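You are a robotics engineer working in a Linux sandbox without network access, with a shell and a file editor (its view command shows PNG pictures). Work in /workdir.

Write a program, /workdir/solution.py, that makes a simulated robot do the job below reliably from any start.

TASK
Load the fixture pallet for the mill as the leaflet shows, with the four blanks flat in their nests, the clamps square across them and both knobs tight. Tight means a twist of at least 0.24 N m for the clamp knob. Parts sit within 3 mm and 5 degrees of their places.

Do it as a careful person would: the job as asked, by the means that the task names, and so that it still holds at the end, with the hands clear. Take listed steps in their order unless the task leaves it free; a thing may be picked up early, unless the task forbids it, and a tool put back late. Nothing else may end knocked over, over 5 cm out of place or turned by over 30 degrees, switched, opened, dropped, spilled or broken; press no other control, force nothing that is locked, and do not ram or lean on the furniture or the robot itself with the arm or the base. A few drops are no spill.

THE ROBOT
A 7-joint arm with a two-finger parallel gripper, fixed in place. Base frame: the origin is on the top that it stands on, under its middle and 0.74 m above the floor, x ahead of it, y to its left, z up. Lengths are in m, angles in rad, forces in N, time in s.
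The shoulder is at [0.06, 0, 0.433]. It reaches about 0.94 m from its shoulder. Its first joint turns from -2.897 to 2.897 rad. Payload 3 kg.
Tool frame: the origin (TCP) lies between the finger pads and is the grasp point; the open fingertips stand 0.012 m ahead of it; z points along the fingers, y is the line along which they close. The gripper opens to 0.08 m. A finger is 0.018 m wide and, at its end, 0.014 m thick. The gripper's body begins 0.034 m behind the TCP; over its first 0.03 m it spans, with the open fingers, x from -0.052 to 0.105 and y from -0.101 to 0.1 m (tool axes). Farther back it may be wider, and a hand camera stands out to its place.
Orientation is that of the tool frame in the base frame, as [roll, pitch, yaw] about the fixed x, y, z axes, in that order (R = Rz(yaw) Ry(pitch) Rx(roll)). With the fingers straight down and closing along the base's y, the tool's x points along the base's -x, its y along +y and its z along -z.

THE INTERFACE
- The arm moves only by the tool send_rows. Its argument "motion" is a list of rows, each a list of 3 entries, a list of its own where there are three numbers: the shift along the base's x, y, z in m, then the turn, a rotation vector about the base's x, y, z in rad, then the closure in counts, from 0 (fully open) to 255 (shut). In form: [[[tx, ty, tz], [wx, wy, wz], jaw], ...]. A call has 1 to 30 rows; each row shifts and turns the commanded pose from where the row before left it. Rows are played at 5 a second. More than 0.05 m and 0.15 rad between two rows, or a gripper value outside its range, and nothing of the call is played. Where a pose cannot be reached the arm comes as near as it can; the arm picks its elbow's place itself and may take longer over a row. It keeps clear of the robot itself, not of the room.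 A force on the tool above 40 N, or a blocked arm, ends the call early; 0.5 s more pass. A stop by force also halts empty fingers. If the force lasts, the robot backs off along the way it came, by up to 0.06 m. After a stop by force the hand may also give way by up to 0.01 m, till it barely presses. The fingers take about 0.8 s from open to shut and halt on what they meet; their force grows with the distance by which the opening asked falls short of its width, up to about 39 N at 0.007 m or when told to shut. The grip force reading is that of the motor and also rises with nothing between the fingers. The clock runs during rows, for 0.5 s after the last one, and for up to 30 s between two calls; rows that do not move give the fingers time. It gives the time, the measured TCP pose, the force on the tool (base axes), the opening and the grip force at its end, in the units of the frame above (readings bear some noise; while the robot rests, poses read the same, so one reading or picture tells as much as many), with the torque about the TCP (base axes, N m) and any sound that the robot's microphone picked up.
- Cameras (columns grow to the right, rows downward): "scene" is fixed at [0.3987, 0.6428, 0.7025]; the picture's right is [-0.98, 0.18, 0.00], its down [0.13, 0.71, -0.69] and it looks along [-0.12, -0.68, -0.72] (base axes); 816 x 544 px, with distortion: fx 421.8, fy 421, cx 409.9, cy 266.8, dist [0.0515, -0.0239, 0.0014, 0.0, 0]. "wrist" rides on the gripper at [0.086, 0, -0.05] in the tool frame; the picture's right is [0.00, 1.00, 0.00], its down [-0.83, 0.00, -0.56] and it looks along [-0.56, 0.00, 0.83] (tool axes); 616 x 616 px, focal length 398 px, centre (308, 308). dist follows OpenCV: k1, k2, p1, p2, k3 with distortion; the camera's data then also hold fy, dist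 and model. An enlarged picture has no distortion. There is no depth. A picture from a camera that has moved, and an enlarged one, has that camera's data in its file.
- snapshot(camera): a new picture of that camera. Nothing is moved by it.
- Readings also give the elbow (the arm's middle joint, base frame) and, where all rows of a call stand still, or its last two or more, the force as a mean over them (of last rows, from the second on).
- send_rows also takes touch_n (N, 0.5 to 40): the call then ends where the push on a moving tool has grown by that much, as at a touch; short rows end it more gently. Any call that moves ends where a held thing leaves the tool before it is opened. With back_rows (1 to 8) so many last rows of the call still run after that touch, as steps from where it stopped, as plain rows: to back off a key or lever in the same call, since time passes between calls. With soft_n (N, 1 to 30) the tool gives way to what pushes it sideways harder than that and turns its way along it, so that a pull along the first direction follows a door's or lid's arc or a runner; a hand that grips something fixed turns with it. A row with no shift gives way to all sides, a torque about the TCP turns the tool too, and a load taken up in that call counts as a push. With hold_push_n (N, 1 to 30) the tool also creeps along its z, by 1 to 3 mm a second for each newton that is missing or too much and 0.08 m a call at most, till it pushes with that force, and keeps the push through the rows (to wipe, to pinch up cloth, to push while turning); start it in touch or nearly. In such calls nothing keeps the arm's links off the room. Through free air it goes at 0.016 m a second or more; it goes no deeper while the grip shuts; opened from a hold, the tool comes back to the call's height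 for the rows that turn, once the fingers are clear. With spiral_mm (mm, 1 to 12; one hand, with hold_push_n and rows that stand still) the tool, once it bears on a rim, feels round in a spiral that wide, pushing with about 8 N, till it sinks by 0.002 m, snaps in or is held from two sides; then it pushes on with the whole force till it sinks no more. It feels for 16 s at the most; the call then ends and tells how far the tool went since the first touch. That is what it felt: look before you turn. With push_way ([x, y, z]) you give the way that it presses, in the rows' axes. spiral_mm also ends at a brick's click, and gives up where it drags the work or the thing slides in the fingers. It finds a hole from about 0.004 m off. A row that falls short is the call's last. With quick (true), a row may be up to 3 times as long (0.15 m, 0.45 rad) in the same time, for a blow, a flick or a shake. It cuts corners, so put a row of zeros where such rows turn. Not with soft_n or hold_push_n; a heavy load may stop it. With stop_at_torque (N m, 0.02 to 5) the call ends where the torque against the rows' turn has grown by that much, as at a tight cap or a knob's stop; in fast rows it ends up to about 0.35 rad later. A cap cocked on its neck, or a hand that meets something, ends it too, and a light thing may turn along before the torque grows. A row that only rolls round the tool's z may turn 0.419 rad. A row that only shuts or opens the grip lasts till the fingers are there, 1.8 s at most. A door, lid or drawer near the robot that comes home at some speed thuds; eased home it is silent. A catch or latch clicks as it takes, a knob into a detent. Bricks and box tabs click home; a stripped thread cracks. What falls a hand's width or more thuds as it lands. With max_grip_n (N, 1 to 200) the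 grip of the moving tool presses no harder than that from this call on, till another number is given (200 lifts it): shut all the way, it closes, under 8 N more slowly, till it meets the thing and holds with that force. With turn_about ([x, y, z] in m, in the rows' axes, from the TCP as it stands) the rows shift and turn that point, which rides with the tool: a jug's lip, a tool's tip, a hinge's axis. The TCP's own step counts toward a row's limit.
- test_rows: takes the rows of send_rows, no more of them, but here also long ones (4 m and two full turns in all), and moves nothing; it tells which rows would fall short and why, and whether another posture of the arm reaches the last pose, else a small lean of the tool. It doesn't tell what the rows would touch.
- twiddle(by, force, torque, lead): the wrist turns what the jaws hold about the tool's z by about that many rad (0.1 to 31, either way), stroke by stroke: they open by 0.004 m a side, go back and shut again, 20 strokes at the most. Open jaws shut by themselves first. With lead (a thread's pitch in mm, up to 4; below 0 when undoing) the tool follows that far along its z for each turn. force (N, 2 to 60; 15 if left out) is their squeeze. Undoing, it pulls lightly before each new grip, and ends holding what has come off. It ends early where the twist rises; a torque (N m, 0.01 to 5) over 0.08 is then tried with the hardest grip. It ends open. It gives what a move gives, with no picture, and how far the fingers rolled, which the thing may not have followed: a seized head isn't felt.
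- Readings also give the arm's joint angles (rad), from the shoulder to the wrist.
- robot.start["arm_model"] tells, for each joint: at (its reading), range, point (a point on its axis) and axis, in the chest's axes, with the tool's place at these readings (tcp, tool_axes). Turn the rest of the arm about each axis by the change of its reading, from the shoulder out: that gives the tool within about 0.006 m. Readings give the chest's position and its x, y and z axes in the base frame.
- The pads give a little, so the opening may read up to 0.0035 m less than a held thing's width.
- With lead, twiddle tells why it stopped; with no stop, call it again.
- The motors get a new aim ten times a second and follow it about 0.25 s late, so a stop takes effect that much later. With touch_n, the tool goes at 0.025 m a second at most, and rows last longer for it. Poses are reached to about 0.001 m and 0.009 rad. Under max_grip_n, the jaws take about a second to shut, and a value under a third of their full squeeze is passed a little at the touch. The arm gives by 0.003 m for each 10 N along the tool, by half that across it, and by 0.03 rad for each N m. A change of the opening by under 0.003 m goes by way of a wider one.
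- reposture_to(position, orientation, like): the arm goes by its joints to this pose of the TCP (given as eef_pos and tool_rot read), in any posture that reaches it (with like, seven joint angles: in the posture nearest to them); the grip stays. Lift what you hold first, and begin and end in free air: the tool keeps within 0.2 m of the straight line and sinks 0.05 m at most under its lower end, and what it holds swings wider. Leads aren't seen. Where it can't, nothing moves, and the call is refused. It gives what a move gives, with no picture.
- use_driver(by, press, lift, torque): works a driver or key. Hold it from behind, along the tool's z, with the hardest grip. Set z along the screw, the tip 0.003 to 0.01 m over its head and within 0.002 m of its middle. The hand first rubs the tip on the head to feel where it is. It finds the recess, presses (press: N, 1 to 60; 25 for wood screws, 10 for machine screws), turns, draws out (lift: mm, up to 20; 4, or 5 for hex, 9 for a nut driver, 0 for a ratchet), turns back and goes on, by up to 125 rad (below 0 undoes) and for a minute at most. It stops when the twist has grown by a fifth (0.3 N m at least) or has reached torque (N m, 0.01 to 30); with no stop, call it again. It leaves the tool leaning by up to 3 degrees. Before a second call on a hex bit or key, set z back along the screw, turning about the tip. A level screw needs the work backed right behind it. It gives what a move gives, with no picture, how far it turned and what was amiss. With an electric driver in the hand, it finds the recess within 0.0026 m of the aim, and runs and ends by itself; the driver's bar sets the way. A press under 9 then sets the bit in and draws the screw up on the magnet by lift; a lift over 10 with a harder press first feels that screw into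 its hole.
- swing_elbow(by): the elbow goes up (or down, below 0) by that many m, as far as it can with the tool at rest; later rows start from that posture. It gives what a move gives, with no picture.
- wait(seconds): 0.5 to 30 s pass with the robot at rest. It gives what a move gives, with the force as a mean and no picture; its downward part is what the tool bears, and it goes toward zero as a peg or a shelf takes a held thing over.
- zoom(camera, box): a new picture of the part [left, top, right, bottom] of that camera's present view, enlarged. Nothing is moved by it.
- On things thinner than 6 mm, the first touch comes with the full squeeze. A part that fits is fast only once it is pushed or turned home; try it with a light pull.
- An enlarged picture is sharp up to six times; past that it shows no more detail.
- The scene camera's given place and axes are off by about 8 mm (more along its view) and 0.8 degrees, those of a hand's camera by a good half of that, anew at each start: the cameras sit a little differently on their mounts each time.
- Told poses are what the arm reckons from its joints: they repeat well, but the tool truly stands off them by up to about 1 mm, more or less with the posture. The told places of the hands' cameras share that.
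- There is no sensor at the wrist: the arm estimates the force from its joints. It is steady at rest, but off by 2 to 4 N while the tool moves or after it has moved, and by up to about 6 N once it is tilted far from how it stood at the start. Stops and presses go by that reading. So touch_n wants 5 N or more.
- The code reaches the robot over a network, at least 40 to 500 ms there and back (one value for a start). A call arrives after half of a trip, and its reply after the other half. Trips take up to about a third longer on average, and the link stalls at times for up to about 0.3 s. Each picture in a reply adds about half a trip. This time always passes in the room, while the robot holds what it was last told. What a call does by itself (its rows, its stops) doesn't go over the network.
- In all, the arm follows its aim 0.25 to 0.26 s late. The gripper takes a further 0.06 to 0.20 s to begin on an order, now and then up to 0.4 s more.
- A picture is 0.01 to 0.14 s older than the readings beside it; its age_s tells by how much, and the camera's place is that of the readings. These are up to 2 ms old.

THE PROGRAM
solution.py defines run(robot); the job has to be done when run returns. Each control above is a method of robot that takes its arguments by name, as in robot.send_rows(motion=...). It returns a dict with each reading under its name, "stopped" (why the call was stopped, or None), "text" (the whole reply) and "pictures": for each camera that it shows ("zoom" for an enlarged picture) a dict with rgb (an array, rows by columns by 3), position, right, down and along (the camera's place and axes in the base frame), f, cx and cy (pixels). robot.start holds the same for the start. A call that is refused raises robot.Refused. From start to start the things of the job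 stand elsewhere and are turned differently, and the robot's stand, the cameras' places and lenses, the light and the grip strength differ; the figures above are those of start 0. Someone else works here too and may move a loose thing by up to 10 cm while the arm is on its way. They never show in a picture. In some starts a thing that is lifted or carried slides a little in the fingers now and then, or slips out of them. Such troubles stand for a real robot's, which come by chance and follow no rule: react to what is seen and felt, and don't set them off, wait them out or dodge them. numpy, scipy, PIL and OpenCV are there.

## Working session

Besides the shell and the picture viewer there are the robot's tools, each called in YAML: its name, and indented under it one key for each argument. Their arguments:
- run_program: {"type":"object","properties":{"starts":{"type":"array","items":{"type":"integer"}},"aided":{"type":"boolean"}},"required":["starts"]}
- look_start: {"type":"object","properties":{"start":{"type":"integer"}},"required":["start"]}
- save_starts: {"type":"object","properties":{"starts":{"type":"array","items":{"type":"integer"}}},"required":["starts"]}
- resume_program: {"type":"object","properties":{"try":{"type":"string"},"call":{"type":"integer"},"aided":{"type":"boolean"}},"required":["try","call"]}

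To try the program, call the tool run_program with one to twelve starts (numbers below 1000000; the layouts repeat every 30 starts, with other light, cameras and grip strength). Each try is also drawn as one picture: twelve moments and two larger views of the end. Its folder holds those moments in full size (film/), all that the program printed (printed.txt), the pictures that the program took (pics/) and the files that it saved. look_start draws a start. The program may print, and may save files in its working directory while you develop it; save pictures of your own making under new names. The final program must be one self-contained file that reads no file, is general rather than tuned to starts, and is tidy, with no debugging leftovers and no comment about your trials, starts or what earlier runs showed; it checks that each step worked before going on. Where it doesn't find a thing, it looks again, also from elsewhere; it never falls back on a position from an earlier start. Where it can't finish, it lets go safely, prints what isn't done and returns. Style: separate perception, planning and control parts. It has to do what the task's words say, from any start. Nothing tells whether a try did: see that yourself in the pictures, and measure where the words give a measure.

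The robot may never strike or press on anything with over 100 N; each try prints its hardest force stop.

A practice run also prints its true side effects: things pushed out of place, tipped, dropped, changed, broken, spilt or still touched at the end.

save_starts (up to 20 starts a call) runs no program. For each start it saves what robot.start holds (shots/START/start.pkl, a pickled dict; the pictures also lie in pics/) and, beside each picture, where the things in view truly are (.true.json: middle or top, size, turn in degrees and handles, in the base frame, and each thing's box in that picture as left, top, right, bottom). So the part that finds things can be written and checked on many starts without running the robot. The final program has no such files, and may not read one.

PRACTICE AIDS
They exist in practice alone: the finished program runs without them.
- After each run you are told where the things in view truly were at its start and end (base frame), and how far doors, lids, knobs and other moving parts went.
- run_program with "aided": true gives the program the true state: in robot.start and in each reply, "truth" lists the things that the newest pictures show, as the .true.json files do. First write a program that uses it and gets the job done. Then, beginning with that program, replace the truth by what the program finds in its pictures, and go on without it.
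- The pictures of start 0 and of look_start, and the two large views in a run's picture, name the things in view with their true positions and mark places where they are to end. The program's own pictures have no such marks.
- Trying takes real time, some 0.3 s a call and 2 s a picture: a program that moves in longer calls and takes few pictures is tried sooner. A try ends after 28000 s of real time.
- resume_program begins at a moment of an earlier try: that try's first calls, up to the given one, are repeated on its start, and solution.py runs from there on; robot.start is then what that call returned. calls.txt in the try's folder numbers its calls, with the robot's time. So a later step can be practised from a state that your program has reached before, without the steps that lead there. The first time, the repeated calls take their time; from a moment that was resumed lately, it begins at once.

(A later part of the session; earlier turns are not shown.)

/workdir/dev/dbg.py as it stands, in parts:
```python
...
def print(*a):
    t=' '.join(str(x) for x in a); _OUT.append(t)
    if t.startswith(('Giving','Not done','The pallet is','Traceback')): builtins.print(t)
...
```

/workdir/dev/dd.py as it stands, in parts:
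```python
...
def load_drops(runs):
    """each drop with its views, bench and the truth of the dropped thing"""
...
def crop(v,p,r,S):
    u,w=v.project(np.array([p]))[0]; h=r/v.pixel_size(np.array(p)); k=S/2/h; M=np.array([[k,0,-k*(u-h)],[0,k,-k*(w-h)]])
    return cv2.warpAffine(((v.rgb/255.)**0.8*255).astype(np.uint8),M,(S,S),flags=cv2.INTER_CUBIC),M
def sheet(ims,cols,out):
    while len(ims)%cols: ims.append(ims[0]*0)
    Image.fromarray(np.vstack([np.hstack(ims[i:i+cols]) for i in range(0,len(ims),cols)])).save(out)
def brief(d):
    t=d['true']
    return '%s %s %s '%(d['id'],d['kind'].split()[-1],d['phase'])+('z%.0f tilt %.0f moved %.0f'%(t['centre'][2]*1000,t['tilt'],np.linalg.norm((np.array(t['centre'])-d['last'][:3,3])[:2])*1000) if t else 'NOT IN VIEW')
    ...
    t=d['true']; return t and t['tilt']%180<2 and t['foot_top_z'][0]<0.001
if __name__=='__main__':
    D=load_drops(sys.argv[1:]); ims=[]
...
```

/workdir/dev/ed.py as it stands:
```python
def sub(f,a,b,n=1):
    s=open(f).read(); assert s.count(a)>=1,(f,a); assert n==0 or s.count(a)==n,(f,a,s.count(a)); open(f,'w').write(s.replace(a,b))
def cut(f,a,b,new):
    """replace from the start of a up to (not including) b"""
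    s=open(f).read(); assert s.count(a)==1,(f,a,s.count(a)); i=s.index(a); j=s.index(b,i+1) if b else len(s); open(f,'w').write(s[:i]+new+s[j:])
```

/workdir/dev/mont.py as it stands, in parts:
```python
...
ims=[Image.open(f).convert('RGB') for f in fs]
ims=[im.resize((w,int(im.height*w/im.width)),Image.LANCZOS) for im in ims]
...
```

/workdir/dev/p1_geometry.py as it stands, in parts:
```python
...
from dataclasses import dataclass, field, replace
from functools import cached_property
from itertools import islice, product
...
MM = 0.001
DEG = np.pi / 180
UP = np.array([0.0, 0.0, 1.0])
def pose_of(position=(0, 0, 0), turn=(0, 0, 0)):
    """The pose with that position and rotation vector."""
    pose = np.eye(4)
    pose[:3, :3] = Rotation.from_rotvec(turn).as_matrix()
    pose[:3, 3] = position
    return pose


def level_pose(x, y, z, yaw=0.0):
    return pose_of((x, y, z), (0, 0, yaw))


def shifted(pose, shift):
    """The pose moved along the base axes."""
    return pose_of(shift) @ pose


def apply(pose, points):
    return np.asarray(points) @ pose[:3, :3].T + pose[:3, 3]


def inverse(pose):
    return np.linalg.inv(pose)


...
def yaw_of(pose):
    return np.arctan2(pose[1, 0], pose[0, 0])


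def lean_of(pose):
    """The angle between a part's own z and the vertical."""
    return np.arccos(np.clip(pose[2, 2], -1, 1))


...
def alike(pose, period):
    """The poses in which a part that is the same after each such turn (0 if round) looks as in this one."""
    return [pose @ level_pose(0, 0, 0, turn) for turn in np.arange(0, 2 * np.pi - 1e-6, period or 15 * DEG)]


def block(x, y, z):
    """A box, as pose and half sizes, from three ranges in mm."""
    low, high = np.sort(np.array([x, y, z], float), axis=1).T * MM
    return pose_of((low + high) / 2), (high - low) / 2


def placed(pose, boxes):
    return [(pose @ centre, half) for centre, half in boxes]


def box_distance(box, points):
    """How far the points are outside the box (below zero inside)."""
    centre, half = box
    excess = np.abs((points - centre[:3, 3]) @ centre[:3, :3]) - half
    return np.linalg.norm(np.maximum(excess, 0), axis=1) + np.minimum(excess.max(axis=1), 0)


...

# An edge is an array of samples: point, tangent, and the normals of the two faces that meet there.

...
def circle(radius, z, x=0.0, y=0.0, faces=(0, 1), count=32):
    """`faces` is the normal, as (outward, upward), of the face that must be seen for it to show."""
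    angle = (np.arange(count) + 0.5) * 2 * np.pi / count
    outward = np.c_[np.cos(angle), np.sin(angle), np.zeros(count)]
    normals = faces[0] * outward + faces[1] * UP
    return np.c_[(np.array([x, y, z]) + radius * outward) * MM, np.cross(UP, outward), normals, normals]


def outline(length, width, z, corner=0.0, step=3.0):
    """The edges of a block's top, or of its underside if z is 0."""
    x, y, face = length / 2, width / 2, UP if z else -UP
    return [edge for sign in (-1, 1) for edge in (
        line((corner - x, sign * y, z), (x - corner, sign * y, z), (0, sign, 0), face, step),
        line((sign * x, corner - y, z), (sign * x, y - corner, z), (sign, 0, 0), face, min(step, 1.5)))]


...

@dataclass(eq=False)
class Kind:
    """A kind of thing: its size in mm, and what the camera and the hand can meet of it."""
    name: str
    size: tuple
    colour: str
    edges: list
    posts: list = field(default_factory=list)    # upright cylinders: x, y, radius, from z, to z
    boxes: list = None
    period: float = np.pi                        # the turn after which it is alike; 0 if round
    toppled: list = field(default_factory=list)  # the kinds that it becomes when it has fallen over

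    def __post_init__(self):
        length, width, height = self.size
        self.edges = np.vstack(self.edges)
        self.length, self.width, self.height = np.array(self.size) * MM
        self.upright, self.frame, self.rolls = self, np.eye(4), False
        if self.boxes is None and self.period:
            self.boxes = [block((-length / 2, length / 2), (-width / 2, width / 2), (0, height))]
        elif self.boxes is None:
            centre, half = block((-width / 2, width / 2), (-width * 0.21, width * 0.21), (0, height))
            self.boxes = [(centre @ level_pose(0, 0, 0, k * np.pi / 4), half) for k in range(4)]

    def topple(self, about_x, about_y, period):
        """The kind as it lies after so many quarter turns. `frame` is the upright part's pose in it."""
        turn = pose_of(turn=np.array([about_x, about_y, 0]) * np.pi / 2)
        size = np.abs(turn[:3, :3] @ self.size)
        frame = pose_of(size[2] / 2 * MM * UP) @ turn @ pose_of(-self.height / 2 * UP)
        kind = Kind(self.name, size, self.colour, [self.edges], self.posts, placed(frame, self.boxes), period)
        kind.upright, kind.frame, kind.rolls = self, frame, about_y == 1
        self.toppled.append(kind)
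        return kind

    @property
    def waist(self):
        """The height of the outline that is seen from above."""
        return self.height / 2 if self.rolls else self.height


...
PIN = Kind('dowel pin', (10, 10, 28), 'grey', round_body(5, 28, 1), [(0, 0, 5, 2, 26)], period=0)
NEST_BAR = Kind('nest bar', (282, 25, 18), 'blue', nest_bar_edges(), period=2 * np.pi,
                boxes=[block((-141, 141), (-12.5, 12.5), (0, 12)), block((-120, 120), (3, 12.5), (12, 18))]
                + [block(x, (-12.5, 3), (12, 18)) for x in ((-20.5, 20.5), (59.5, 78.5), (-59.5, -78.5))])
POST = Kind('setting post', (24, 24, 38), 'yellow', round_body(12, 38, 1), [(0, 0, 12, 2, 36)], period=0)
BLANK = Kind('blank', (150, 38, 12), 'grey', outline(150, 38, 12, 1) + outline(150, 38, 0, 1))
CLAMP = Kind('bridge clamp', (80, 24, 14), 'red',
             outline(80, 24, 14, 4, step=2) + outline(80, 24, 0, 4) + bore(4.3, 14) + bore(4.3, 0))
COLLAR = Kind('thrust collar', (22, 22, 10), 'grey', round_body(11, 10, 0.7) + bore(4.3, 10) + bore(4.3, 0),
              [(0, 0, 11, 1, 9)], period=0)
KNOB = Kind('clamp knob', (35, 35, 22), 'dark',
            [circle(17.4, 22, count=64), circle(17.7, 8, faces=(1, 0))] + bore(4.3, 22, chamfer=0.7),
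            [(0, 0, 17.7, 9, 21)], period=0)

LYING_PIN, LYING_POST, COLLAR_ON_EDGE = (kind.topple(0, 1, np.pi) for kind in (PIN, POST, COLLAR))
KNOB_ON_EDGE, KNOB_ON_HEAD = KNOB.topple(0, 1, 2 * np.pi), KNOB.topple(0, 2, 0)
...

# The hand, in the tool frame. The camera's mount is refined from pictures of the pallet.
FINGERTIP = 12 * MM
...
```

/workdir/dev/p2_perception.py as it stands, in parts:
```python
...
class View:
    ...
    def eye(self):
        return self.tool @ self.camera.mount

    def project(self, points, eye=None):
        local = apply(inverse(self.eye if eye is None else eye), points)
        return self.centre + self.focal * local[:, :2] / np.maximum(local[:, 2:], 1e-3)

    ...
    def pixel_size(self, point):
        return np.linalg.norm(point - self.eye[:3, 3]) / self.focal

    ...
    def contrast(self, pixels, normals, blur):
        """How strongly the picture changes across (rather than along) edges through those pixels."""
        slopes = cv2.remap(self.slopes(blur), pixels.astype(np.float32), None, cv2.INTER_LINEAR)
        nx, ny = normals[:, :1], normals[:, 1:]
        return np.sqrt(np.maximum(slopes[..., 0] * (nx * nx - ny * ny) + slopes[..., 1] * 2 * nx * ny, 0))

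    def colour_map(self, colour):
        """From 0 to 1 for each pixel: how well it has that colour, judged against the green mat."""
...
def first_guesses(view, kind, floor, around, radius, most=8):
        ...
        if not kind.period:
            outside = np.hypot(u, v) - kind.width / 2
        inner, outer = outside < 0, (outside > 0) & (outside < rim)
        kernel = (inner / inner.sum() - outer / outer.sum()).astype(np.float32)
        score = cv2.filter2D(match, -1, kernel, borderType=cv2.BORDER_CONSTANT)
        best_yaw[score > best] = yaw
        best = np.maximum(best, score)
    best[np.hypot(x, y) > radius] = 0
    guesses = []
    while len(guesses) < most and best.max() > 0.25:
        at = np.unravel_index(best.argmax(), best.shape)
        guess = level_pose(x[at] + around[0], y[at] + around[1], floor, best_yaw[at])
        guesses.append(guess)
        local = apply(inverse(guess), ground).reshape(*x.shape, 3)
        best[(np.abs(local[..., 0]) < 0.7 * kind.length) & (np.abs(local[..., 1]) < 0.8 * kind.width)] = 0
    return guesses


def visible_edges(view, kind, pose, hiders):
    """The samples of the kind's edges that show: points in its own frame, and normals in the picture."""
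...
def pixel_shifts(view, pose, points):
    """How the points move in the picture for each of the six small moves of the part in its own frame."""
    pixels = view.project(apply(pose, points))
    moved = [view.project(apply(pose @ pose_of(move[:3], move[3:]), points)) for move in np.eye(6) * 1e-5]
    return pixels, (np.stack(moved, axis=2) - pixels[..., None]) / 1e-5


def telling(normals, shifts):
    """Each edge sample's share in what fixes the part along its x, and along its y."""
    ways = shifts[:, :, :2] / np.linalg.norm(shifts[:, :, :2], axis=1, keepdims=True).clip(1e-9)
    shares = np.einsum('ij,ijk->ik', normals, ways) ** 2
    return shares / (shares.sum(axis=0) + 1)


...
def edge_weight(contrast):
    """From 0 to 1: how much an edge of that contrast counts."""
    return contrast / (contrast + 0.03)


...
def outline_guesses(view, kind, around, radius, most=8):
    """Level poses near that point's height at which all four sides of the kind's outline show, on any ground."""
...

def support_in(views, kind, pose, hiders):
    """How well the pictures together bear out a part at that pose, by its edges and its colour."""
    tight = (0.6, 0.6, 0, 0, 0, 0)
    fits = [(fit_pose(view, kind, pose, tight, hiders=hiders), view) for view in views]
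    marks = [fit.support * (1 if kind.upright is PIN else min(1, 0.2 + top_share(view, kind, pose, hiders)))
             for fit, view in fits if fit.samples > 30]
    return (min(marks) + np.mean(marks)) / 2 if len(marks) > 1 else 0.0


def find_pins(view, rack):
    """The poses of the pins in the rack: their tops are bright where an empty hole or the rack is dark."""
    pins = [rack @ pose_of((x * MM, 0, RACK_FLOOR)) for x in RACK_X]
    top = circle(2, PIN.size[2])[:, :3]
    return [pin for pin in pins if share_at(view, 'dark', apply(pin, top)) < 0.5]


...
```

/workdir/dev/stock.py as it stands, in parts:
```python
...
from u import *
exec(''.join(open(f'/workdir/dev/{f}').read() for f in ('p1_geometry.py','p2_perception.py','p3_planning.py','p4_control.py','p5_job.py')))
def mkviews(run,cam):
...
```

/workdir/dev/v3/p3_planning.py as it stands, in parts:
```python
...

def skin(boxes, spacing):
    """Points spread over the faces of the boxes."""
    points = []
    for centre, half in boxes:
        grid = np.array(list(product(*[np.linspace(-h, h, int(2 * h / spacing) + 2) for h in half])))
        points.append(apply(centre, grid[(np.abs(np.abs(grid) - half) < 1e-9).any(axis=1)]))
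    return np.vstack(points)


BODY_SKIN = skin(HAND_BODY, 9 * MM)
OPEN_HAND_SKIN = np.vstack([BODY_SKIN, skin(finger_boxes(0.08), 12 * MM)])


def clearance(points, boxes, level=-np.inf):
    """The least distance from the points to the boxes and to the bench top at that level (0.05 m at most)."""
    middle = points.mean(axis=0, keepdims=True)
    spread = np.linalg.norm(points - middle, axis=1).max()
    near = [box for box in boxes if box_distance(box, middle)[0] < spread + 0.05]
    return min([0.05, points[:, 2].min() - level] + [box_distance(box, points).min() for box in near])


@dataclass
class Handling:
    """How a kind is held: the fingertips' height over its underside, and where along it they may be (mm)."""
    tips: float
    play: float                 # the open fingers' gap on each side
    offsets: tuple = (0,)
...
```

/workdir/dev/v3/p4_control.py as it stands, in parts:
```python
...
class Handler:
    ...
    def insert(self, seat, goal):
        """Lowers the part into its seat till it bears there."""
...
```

View /workdir/m0.png

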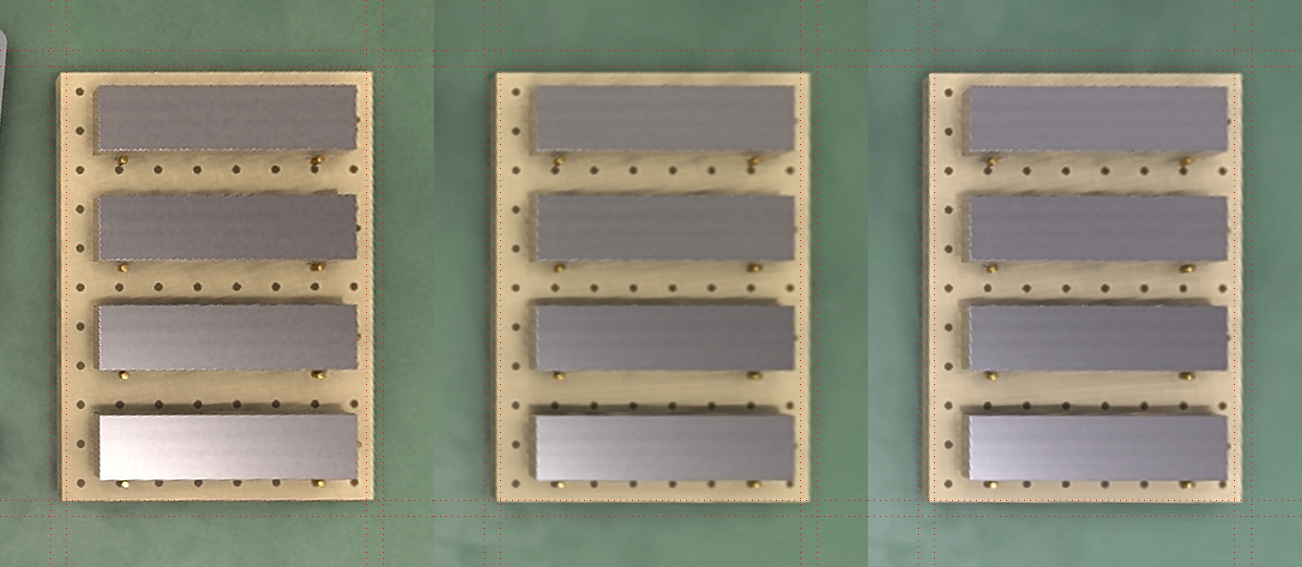

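```bash
cd /workdir/dev; mkdir -p v4; cp p?_*.py dbg.py v4/; python3 - <<'P'
from ed import *
f='p1_geometry.py'
sub(f,"from functools import cached_property","from functools import cache, cached_property")
sub(f,'''# An edge is an array of samples''','''def skin(boxes, spacing):
    """Points spread over the faces of the boxes."""
    points = []
    for centre, half in boxes:
        grid = np.array(list(product(*[np.linspace(-h, h, int(2 * h / spacing) + 2) for h in half])))
        points.append(apply(centre, grid[(np.abs(np.abs(grid) - half) < 1e-9).any(axis=1)]))
    return np.vstack(points)


def filling(boxes):
    """Points spread through the insides of the boxes."""
    grid = np.array(list(product((-0.75, -0.25, 0.25, 0.75), repeat=3)))
    return np.vstack([apply(centre, grid * half) for centre, half in boxes])


def ground_heights(boxes, level, points):
    """The height of the topmost level box under each point, or else that of the bench."""
    heights = np.full(len(points), level)
    for centre, half in boxes:
        if centre[2, 2] > 0.999:
            over = (np.abs((points - centre[:3, 3]) @ centre[:3, :2]) < half[:2]).all(axis=1)
            heights[over] = np.maximum(heights[over], centre[2, 3] + half[2])
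    return heights


# An edge is an array of samples''')
cut(f,"    def topple(self","    @property\n    def waist",'''    def topple(self, axis, period):
        """The kind as it lies after a quarter turn about that axis.

        Its `frame` is the upright part's pose in it; a push along its `way_back` makes it the `righted` kind again.
        """
        turn = pose_of(turn=np.array(axis) * np.pi / 2)
        size = np.abs(turn[:3, :3] @ self.size)
        fall = pose_of(size[2] / 2 * MM * UP) @ turn @ pose_of(-self.height / 2 * UP)
        kind = Kind(self.name, size, self.colour, [self.edges], self.posts, placed(fall, self.boxes), period)
        kind.upright, kind.frame, kind.righted, kind.way_back = self.upright, fall @ self.frame, self, np.cross(UP, axis)
        kind.rolls = not self.period
        self.upright.toppled.append(kind)
        return kind

    def centre_at(self, pose):
        return apply(pose, self.height / 2 * UP)

''')
cut(f,"LYING_PIN, LYING_POST, COLLAR_ON_EDGE","# The hand, in the tool frame",'''TRAY = Kind('tray', (187, 257, 12), 'yellow', outline(187, 257, 12, 2),
            boxes=[block((-93.5, 93.5), (-130, 130), (0, 12))]
            + [block((x - 2, x + 2), (y + side - 2, y + side + 2), (12, 22))
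               for x, y, side in product((-58.5, 58.5), (-96, -32, 32, 96), (-22.5, 22.5))])

LYING_PIN, LYING_POST, COLLAR_ON_EDGE = (kind.topple((0, 1, 0), np.pi) for kind in (PIN, POST, COLLAR))
BLANK_ON_EDGE, CLAMP_ON_EDGE = (kind.topple((1, 0, 0), np.pi) for kind in (BLANK, CLAMP))
KNOB_ON_EDGE = KNOB.topple((0, 1, 0), 2 * np.pi)
KNOB_ON_HEAD = KNOB_ON_EDGE.topple((0, 1, 0), 0)
BAR_ON_FRONT, BAR_ON_BACK = (NEST_BAR.topple((sign, 0, 0), 2 * np.pi) for sign in (1, -1))
BAR_ON_TOP = BAR_ON_FRONT.topple((1, 0, 0), 2 * np.pi)

''')
f='p3_planning.py'
cut(f,"def skin(boxes","BODY_SKIN = ","")

f='p2_perception.py'
cut(f,"    guesses = []\n    for _, pose in sorted(peaks","def support_in",'''    return distinct(kind, peaks, most)


def sweep_guesses(views, kind, boxes, level, around, radius, most=6):
    """Level poses on the known ground at which a small part's edges show in all the pictures."""
    tile = min(0.04, 2 * radius)
    step = max(1 * MM, 2.2 * views[0].pixel_size(around))
    grid = np.array([(x, y, 0) for x, y in product(np.arange(-tile / 2, tile / 2, step), repeat=2)])
    count = int(radius / tile)
    peaks = []
    for x, y in product(np.arange(-count, count + 1) * tile, repeat=2):
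        if np.hypot(x, y) <= radius:
            points = grid + around + (x, y, 0)
            points[:, 2] = ground_heights(boxes, level, points)
            for turned in alike(np.eye(4), 0)[:max(1, round(kind.period / (15 * DEG)))]:
                poses = np.tile(turned, (len(points), 1, 1))
                poses[:, :3, 3] = points
                score = edge_scores(views, kind, shifted(turned, np.median(points, axis=0)), poses, 1.5)
                peaks.append((score.max(), poses[score.argmax()]))
    return distinct(kind, [peak for peak in peaks if not overlaps(kind, peak[1], boxes)], most)


def distinct(kind, peaks, most):
    """The poses of the highest peaks, but for those that stand for the same part as a higher one."""
    poses = []
    for _, pose in sorted(peaks, key=lambda peak: -peak[0]):
        if len(poses) < most and not any(
                (np.abs(apply(inverse(other), pose[:3, 3])[:2]) < (0.3 * kind.length, 0.5 * kind.width)).all()
                for other in poses):
            poses.append(pose)
    return poses


def overlaps(kind, pose, boxes):
    """Whether much of a part at that pose would be inside the boxes."""
    points = apply(pose, filling(kind.boxes))
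    near = [box for box in boxes if box_distance(box, points[:1])[0] < 1.5 * max(kind.size) * MM]
    return bool(near) and np.mean(np.min([box_distance(box, points) for box in near], axis=0) < 0) > 0.3


def edge_scores(views, kind, middle, poses, blur):
    """For poses that differ little from the middle one: how well the kind's edges and colour lie on the pictures."""
    def pixels_of(points):
        moved = (poses[:, :3, :3] @ points.T).transpose(2, 0, 1) + poses[:, :3, 3]
        return view.project(moved.reshape(-1, 3)).reshape(len(points), -1, 2).astype(np.float32)

    inside = filling(kind.boxes[:1])[::3]
    score = np.ones(len(poses))
    for view in views:
        points, normals = visible_edges(view, kind, middle, ())
        if len(points) <= 12:
            score *= 0.02
            continue
        points, normals = (samples[::1 + len(points) // 110] for samples in (points, normals))
        weights = edge_weight(view.contrast(pixels_of(points), normals, blur))
        score *= (weights.T @ telling(normals, pixel_shifts(view, middle, points)[1])).prod(axis=1)
        if kind.upright is not PIN:
            share = cv2.remap(view.colour_map(kind.colour), pixels_of(inside), None, cv2.INTER_LINEAR).mean(axis=0)
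            score *= (0.2 + 0.8 * share) ** 2
    return score ** (0.5 / len(views))


def fit_freely(views, kind, guess, depth):
    """Fits all six freedoms to several pictures, by trying many poses ever closer round the best so far.

    The guess may lean, and be off by `depth` along the first picture's line of sight.
    """
    random = np.random.default_rng(0)
    centre = pose_of(kind.waist * UP)
    sight = apply(guess, kind.waist * UP) - views[0].eye[:3, 3]
    sight /= np.linalg.norm(sight)
    lean = 18 * DEG if kind.period else 10 * DEG
    spread = np.array([max(1.2 * MM, kind.length / 60), 1.2 * MM, 1.2 * MM, 0 if kind.rolls else lean,
                       min(10 * DEG, 0.022 / kind.length), 2 * MM / kind.length if kind.period else 0])
    best = guess[None] @ centre
    for scale, blur, count in ((1, 2.0, 2500), (0.6, 2.0, 700), (0.4, 2.0, 500), (0.3, 1.0, 500),
                               (0.2, 1.0, 400), (0.12, 1.0, 300), (0.07, 1.0, 300)):
        moves = random.normal(size=(count, 6)) * spread * np.r_[[scale ** 0.7] * 3, scale, scale, scale ** 0.7]
        steps = np.tile(np.eye(4), (count, 1, 1))
        steps[:, :3, :3], steps[:, :3, 3] = Rotation.from_rotvec(moves[:, 3:]).as_matrix(), moves[:, :3]
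        poses = best[random.integers(len(best), size=count)] @ steps
        poses[:, :3, 3] += np.outer(random.uniform(-1, 1, count), sight) * depth * scale ** 4
        poses = np.concatenate([best, poses])
        score = edge_scores(views, kind, best[0] @ inverse(centre), poses @ inverse(centre), blur)
        best = poses[np.argsort(0.1 * (1 - poses[:, 2, 2]) - score)[:count // 60]]
    return best[0] @ inverse(centre)


''')
sub(f,'''def find_pins(view''','''@dataclass
class Sighting:
    kind: Kind
    pose: np.ndarray
    support: float


def find_anyhow(views, kind, boxes, level, around, radius, likely=()):
    """Sightings of a part round a point, however it lies and on whatever ground, the surest first.

    `boxes` are the things already known; `likely` are upright poses in which a hole or a stud may hold it.
    """
    sightings = [Sighting(kind, pose, support_in(views, kind, pose, boxes) + 0.05) for pose in likely]
    for lie in (kind, *kind.toppled):
        if kind.period:
            guesses = [turned for guess in outline_guesses(views[0], lie, around, radius, 8 if kind is BLANK else 3)
                       for turned in (alike(guess, np.pi) if lie.period > np.pi else [guess])]
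        else:
            guesses = sweep_guesses(views, lie, boxes, level, around, radius)
        for guess in guesses:
            pose = fit_freely(views, lie, guess, 0.035 if kind.period else 0.008)
            if lean_of(pose) < 35 * DEG and not overlaps(lie, pose, boxes):
                pose = come_to_rest(lie, pose, boxes, level)
                sightings.append(Sighting(lie, pose, support_in(views, lie, pose, boxes) - 0.2 * lean_of(pose)))
    return sorted(sightings, key=lambda sighting: -sighting.support)


def come_to_rest(kind, pose, boxes, level):
    """The pose set level on the known ground, if it is all but that already."""
    centre = kind.centre_at(pose)
    flat = level_pose(*centre[:2], ground_heights(boxes, level, centre[None])[0], yaw_of(pose))
    points = filling(kind.boxes)
    return flat if np.abs(apply(flat, points) - apply(pose, points))[:, 2].max() < 2 * MM else pose


def find_pins(view''')
P
cat > ft.py <<'P'
from dd import *
def run_one(d):
    b,V=d['bench'],d['V']; t0=time.time()
    around=np.r_[d['last'][:2,3],b.level+0.022]
    return find_anyhow(V,d['K'],b.boxes(),b.level,around,0.15),time.time()-t0
def draw(d,kind,p,S=200,vi=-1):
    v=d['V'][vi]; im,M=crop(v,apply(p,kind.height/2*UP),max(0.035,kind.length*0.62),S); pts,_=visible_edges(v,kind,p,())
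    for u,w in v.project(apply(p,pts))@M[:,:2].T+M[:,2]: cv2.circle(im,(int(u*16),int(w*16)),10,(255,0,255),-1,cv2.LINE_AA,4)
    cv2.putText(im,d['id'],(3,15),0,0.5,(255,255,0),1); return im
if __name__=='__main__':
    cv2.setNumThreads(1)
    D=[d for d in load_drops(sorted(glob.glob('../runs/0*'))) if d['id'] in sys.argv[2:]]; ims=[]
    for d in D:
        res,t=run_one(d)
        def s(r):
            e=np.linalg.norm(r.kind.centre_at(r.pose)-d['true']['centre'])*1000 if d['true'] else -1
            return '%.2f(k%d e%.0f l%.0f)'%(r.support,([d['K']]+d['K'].toppled).index(r.kind),e,lean_of(r.pose)/DEG)
        print(brief(d),'%.0fs'%t,' '.join(s(r) for r in res[:4]),flush=True)
        if res: ims.append(draw(d,res[0].kind,res[0].pose))
    sheet(ims,7,sys.argv[1])
P
export OMP_NUM_THREADS=1 OPENBLAS_NUM_THREADS=1
python3 ft.py ../m1.png 016.7.2 017.1.0 017.10.3 017.10.4 017.10.6 017.8.4 017.8.5 > /tmp/a.txt 2>&1 & python3 ft.py ../m2.png 017.4.2 017.4.4 017.4.7 017.8.0 017.9.0 017.9.1 017.9.2 017.8.6 > /tmp/b.txt 2>&1; wait; cat /tmp/a.txt /tmp/b.txt; python3 mont.py ../m0.png 1 1400 ../m1.png ../m2.png
```

```text
016.7.2 blank travel z41 tilt 3 moved 60 11s 0.88(k0 e1 l3) 0.18(k0 e83 l5) 0.09(k0 e22 l13) 0.08(k1 e181 l0)
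017.1.0 clamp travel z46 tilt 5 moved 1 3s 0.93(k0 e1 l3) 0.11(k1 e7 l23) 0.11(k0 e35 l6) 0.10(k1 e23 l2)
017.10.3 pin travel z34 tilt 0 moved 49 7s 0.79(k0 e1 l0) 0.35(k1 e105 l19) 0.33(k0 e107 l2) 0.26(k1 e96 l6)
017.10.4 bar travel z30 tilt 101 moved 81 23s 0.60(k1 e1 l14) 0.44(k2 e2 l13) 0.25(k2 e7 l12) 0.21(k1 e10 l3)
017.10.6 post travel z32 tilt 90 moved 80 8s 0.59(k1 e1 l0) 0.24(k0 e10 l0) 0.15(k1 e13 l2) 0.05(k1 e20 l15)
017.8.4 knob travel NOT IN VIEW 12s 0.84(k0 e-1 l5) 0.37(k1 e-1 l2) 0.35(k1 e-1 l27) 0.35(k1 e-1 l8)
017.8.5 knob travel NOT IN VIEW 12s 0.86(k0 e-1 l0) 0.40(k1 e-1 l8) 0.19(k1 e-1 l30) 0.18(k1 e-1 l0)
017.4.2 blank travel z18 tilt 0 moved 82 11s 0.71(k0 e1 l3) 0.20(k1 e15 l9) 0.16(k1 e36 l4) 0.15(k1 e12 l6)
017.4.4 blank travel z38 tilt 171 moved 50 10s 0.79(k0 e1 l10) 0.11(k0 e72 l9) 0.04(k1 e106 l0) -0.05(k1 e32 l30)
017.4.7 blank travel z32 tilt 15 moved 63 10s 0.90(k0 e93 l8) 0.84(k0 e1 l15) 0.50(k0 e135 l5) 0.15(k0 e210 l8)
017.8.0 clamp travel z51 tilt 0 moved 1 3s 0.95(k0 e1 l1) 0.24(k1 e1 l24) 0.11(k1 e3 l18) 0.10(k0 e15 l9)
017.8.6 knob travel NOT IN VIEW 10s 0.35(k1 e-1 l4) 0.27(k1 e-1 l6) 0.20(k0 e-1 l22) 0.16(k0 e-1 l11)
017.9.0 bar travel z28 tilt 8 moved 58 24s 0.80(k0 e1 l8) 0.59(k3 e4 l9) 0.56(k3 e4 l9) 0.45(k0 e2 l12)
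017.9.1 bar travel z46 tilt 8 moved 73 26s 0.85(k0 e1 l10) 0.80(k0 e32 l8) 0.57(k3 e36 l13) 0.54(k3 e5 l6)
017.9.2 blank entry z26 tilt 0 moved 2 12s 0.76(k0 e1 l0) 0.13(k0 e32 l29) 0.07(k1 e33 l0) 0.05(k0 e139 l3)
```

View /workdir/m0.png

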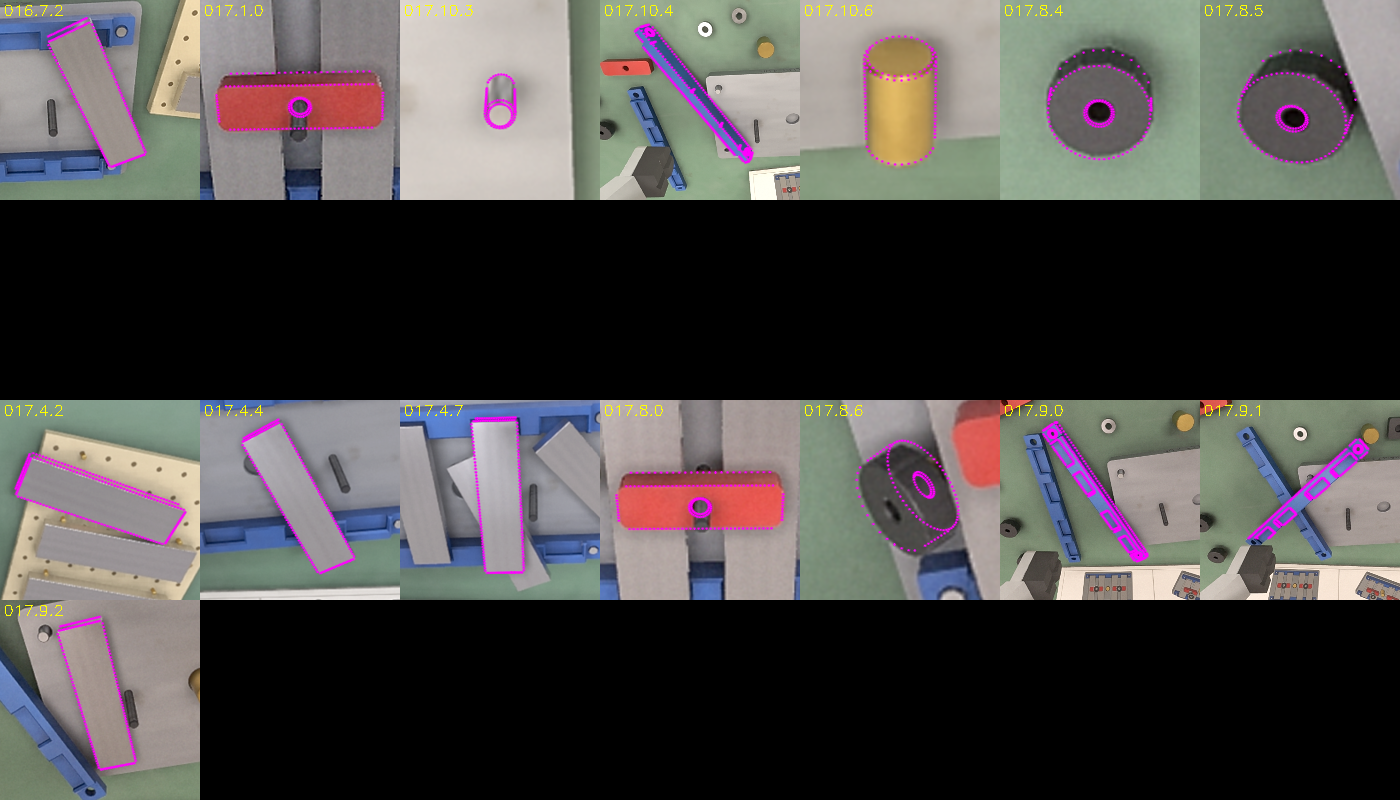

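```bash
cd /workdir/dev; cat > /tmp/k.py <<'P'
import sys; sys.path.insert(0,'/workdir/dev')
from ft import *
d=[d for d in load_drops(['/workdir/runs/017_start8']) if d['id']=='017.8.6'][0]
res,t=run_one(d); r=res[0]; c=r.kind.centre_at(r.pose); print(c)
ims=[crop(v,c,0.04,260)[0] for v in d['V']]
d=[d for d in load_drops(['/workdir/runs/016_start7']) if d['id']=='016.7.6'][0]
ims+=[crop(v,d['true']['centre'],0.04,260)[0] for v in d['V'][1:]]
sheet(ims,5,'/workdir/m1.png')
P
python3 /tmp/k.py
```

```text
[0.4959 0.0171 0.032 ]
```

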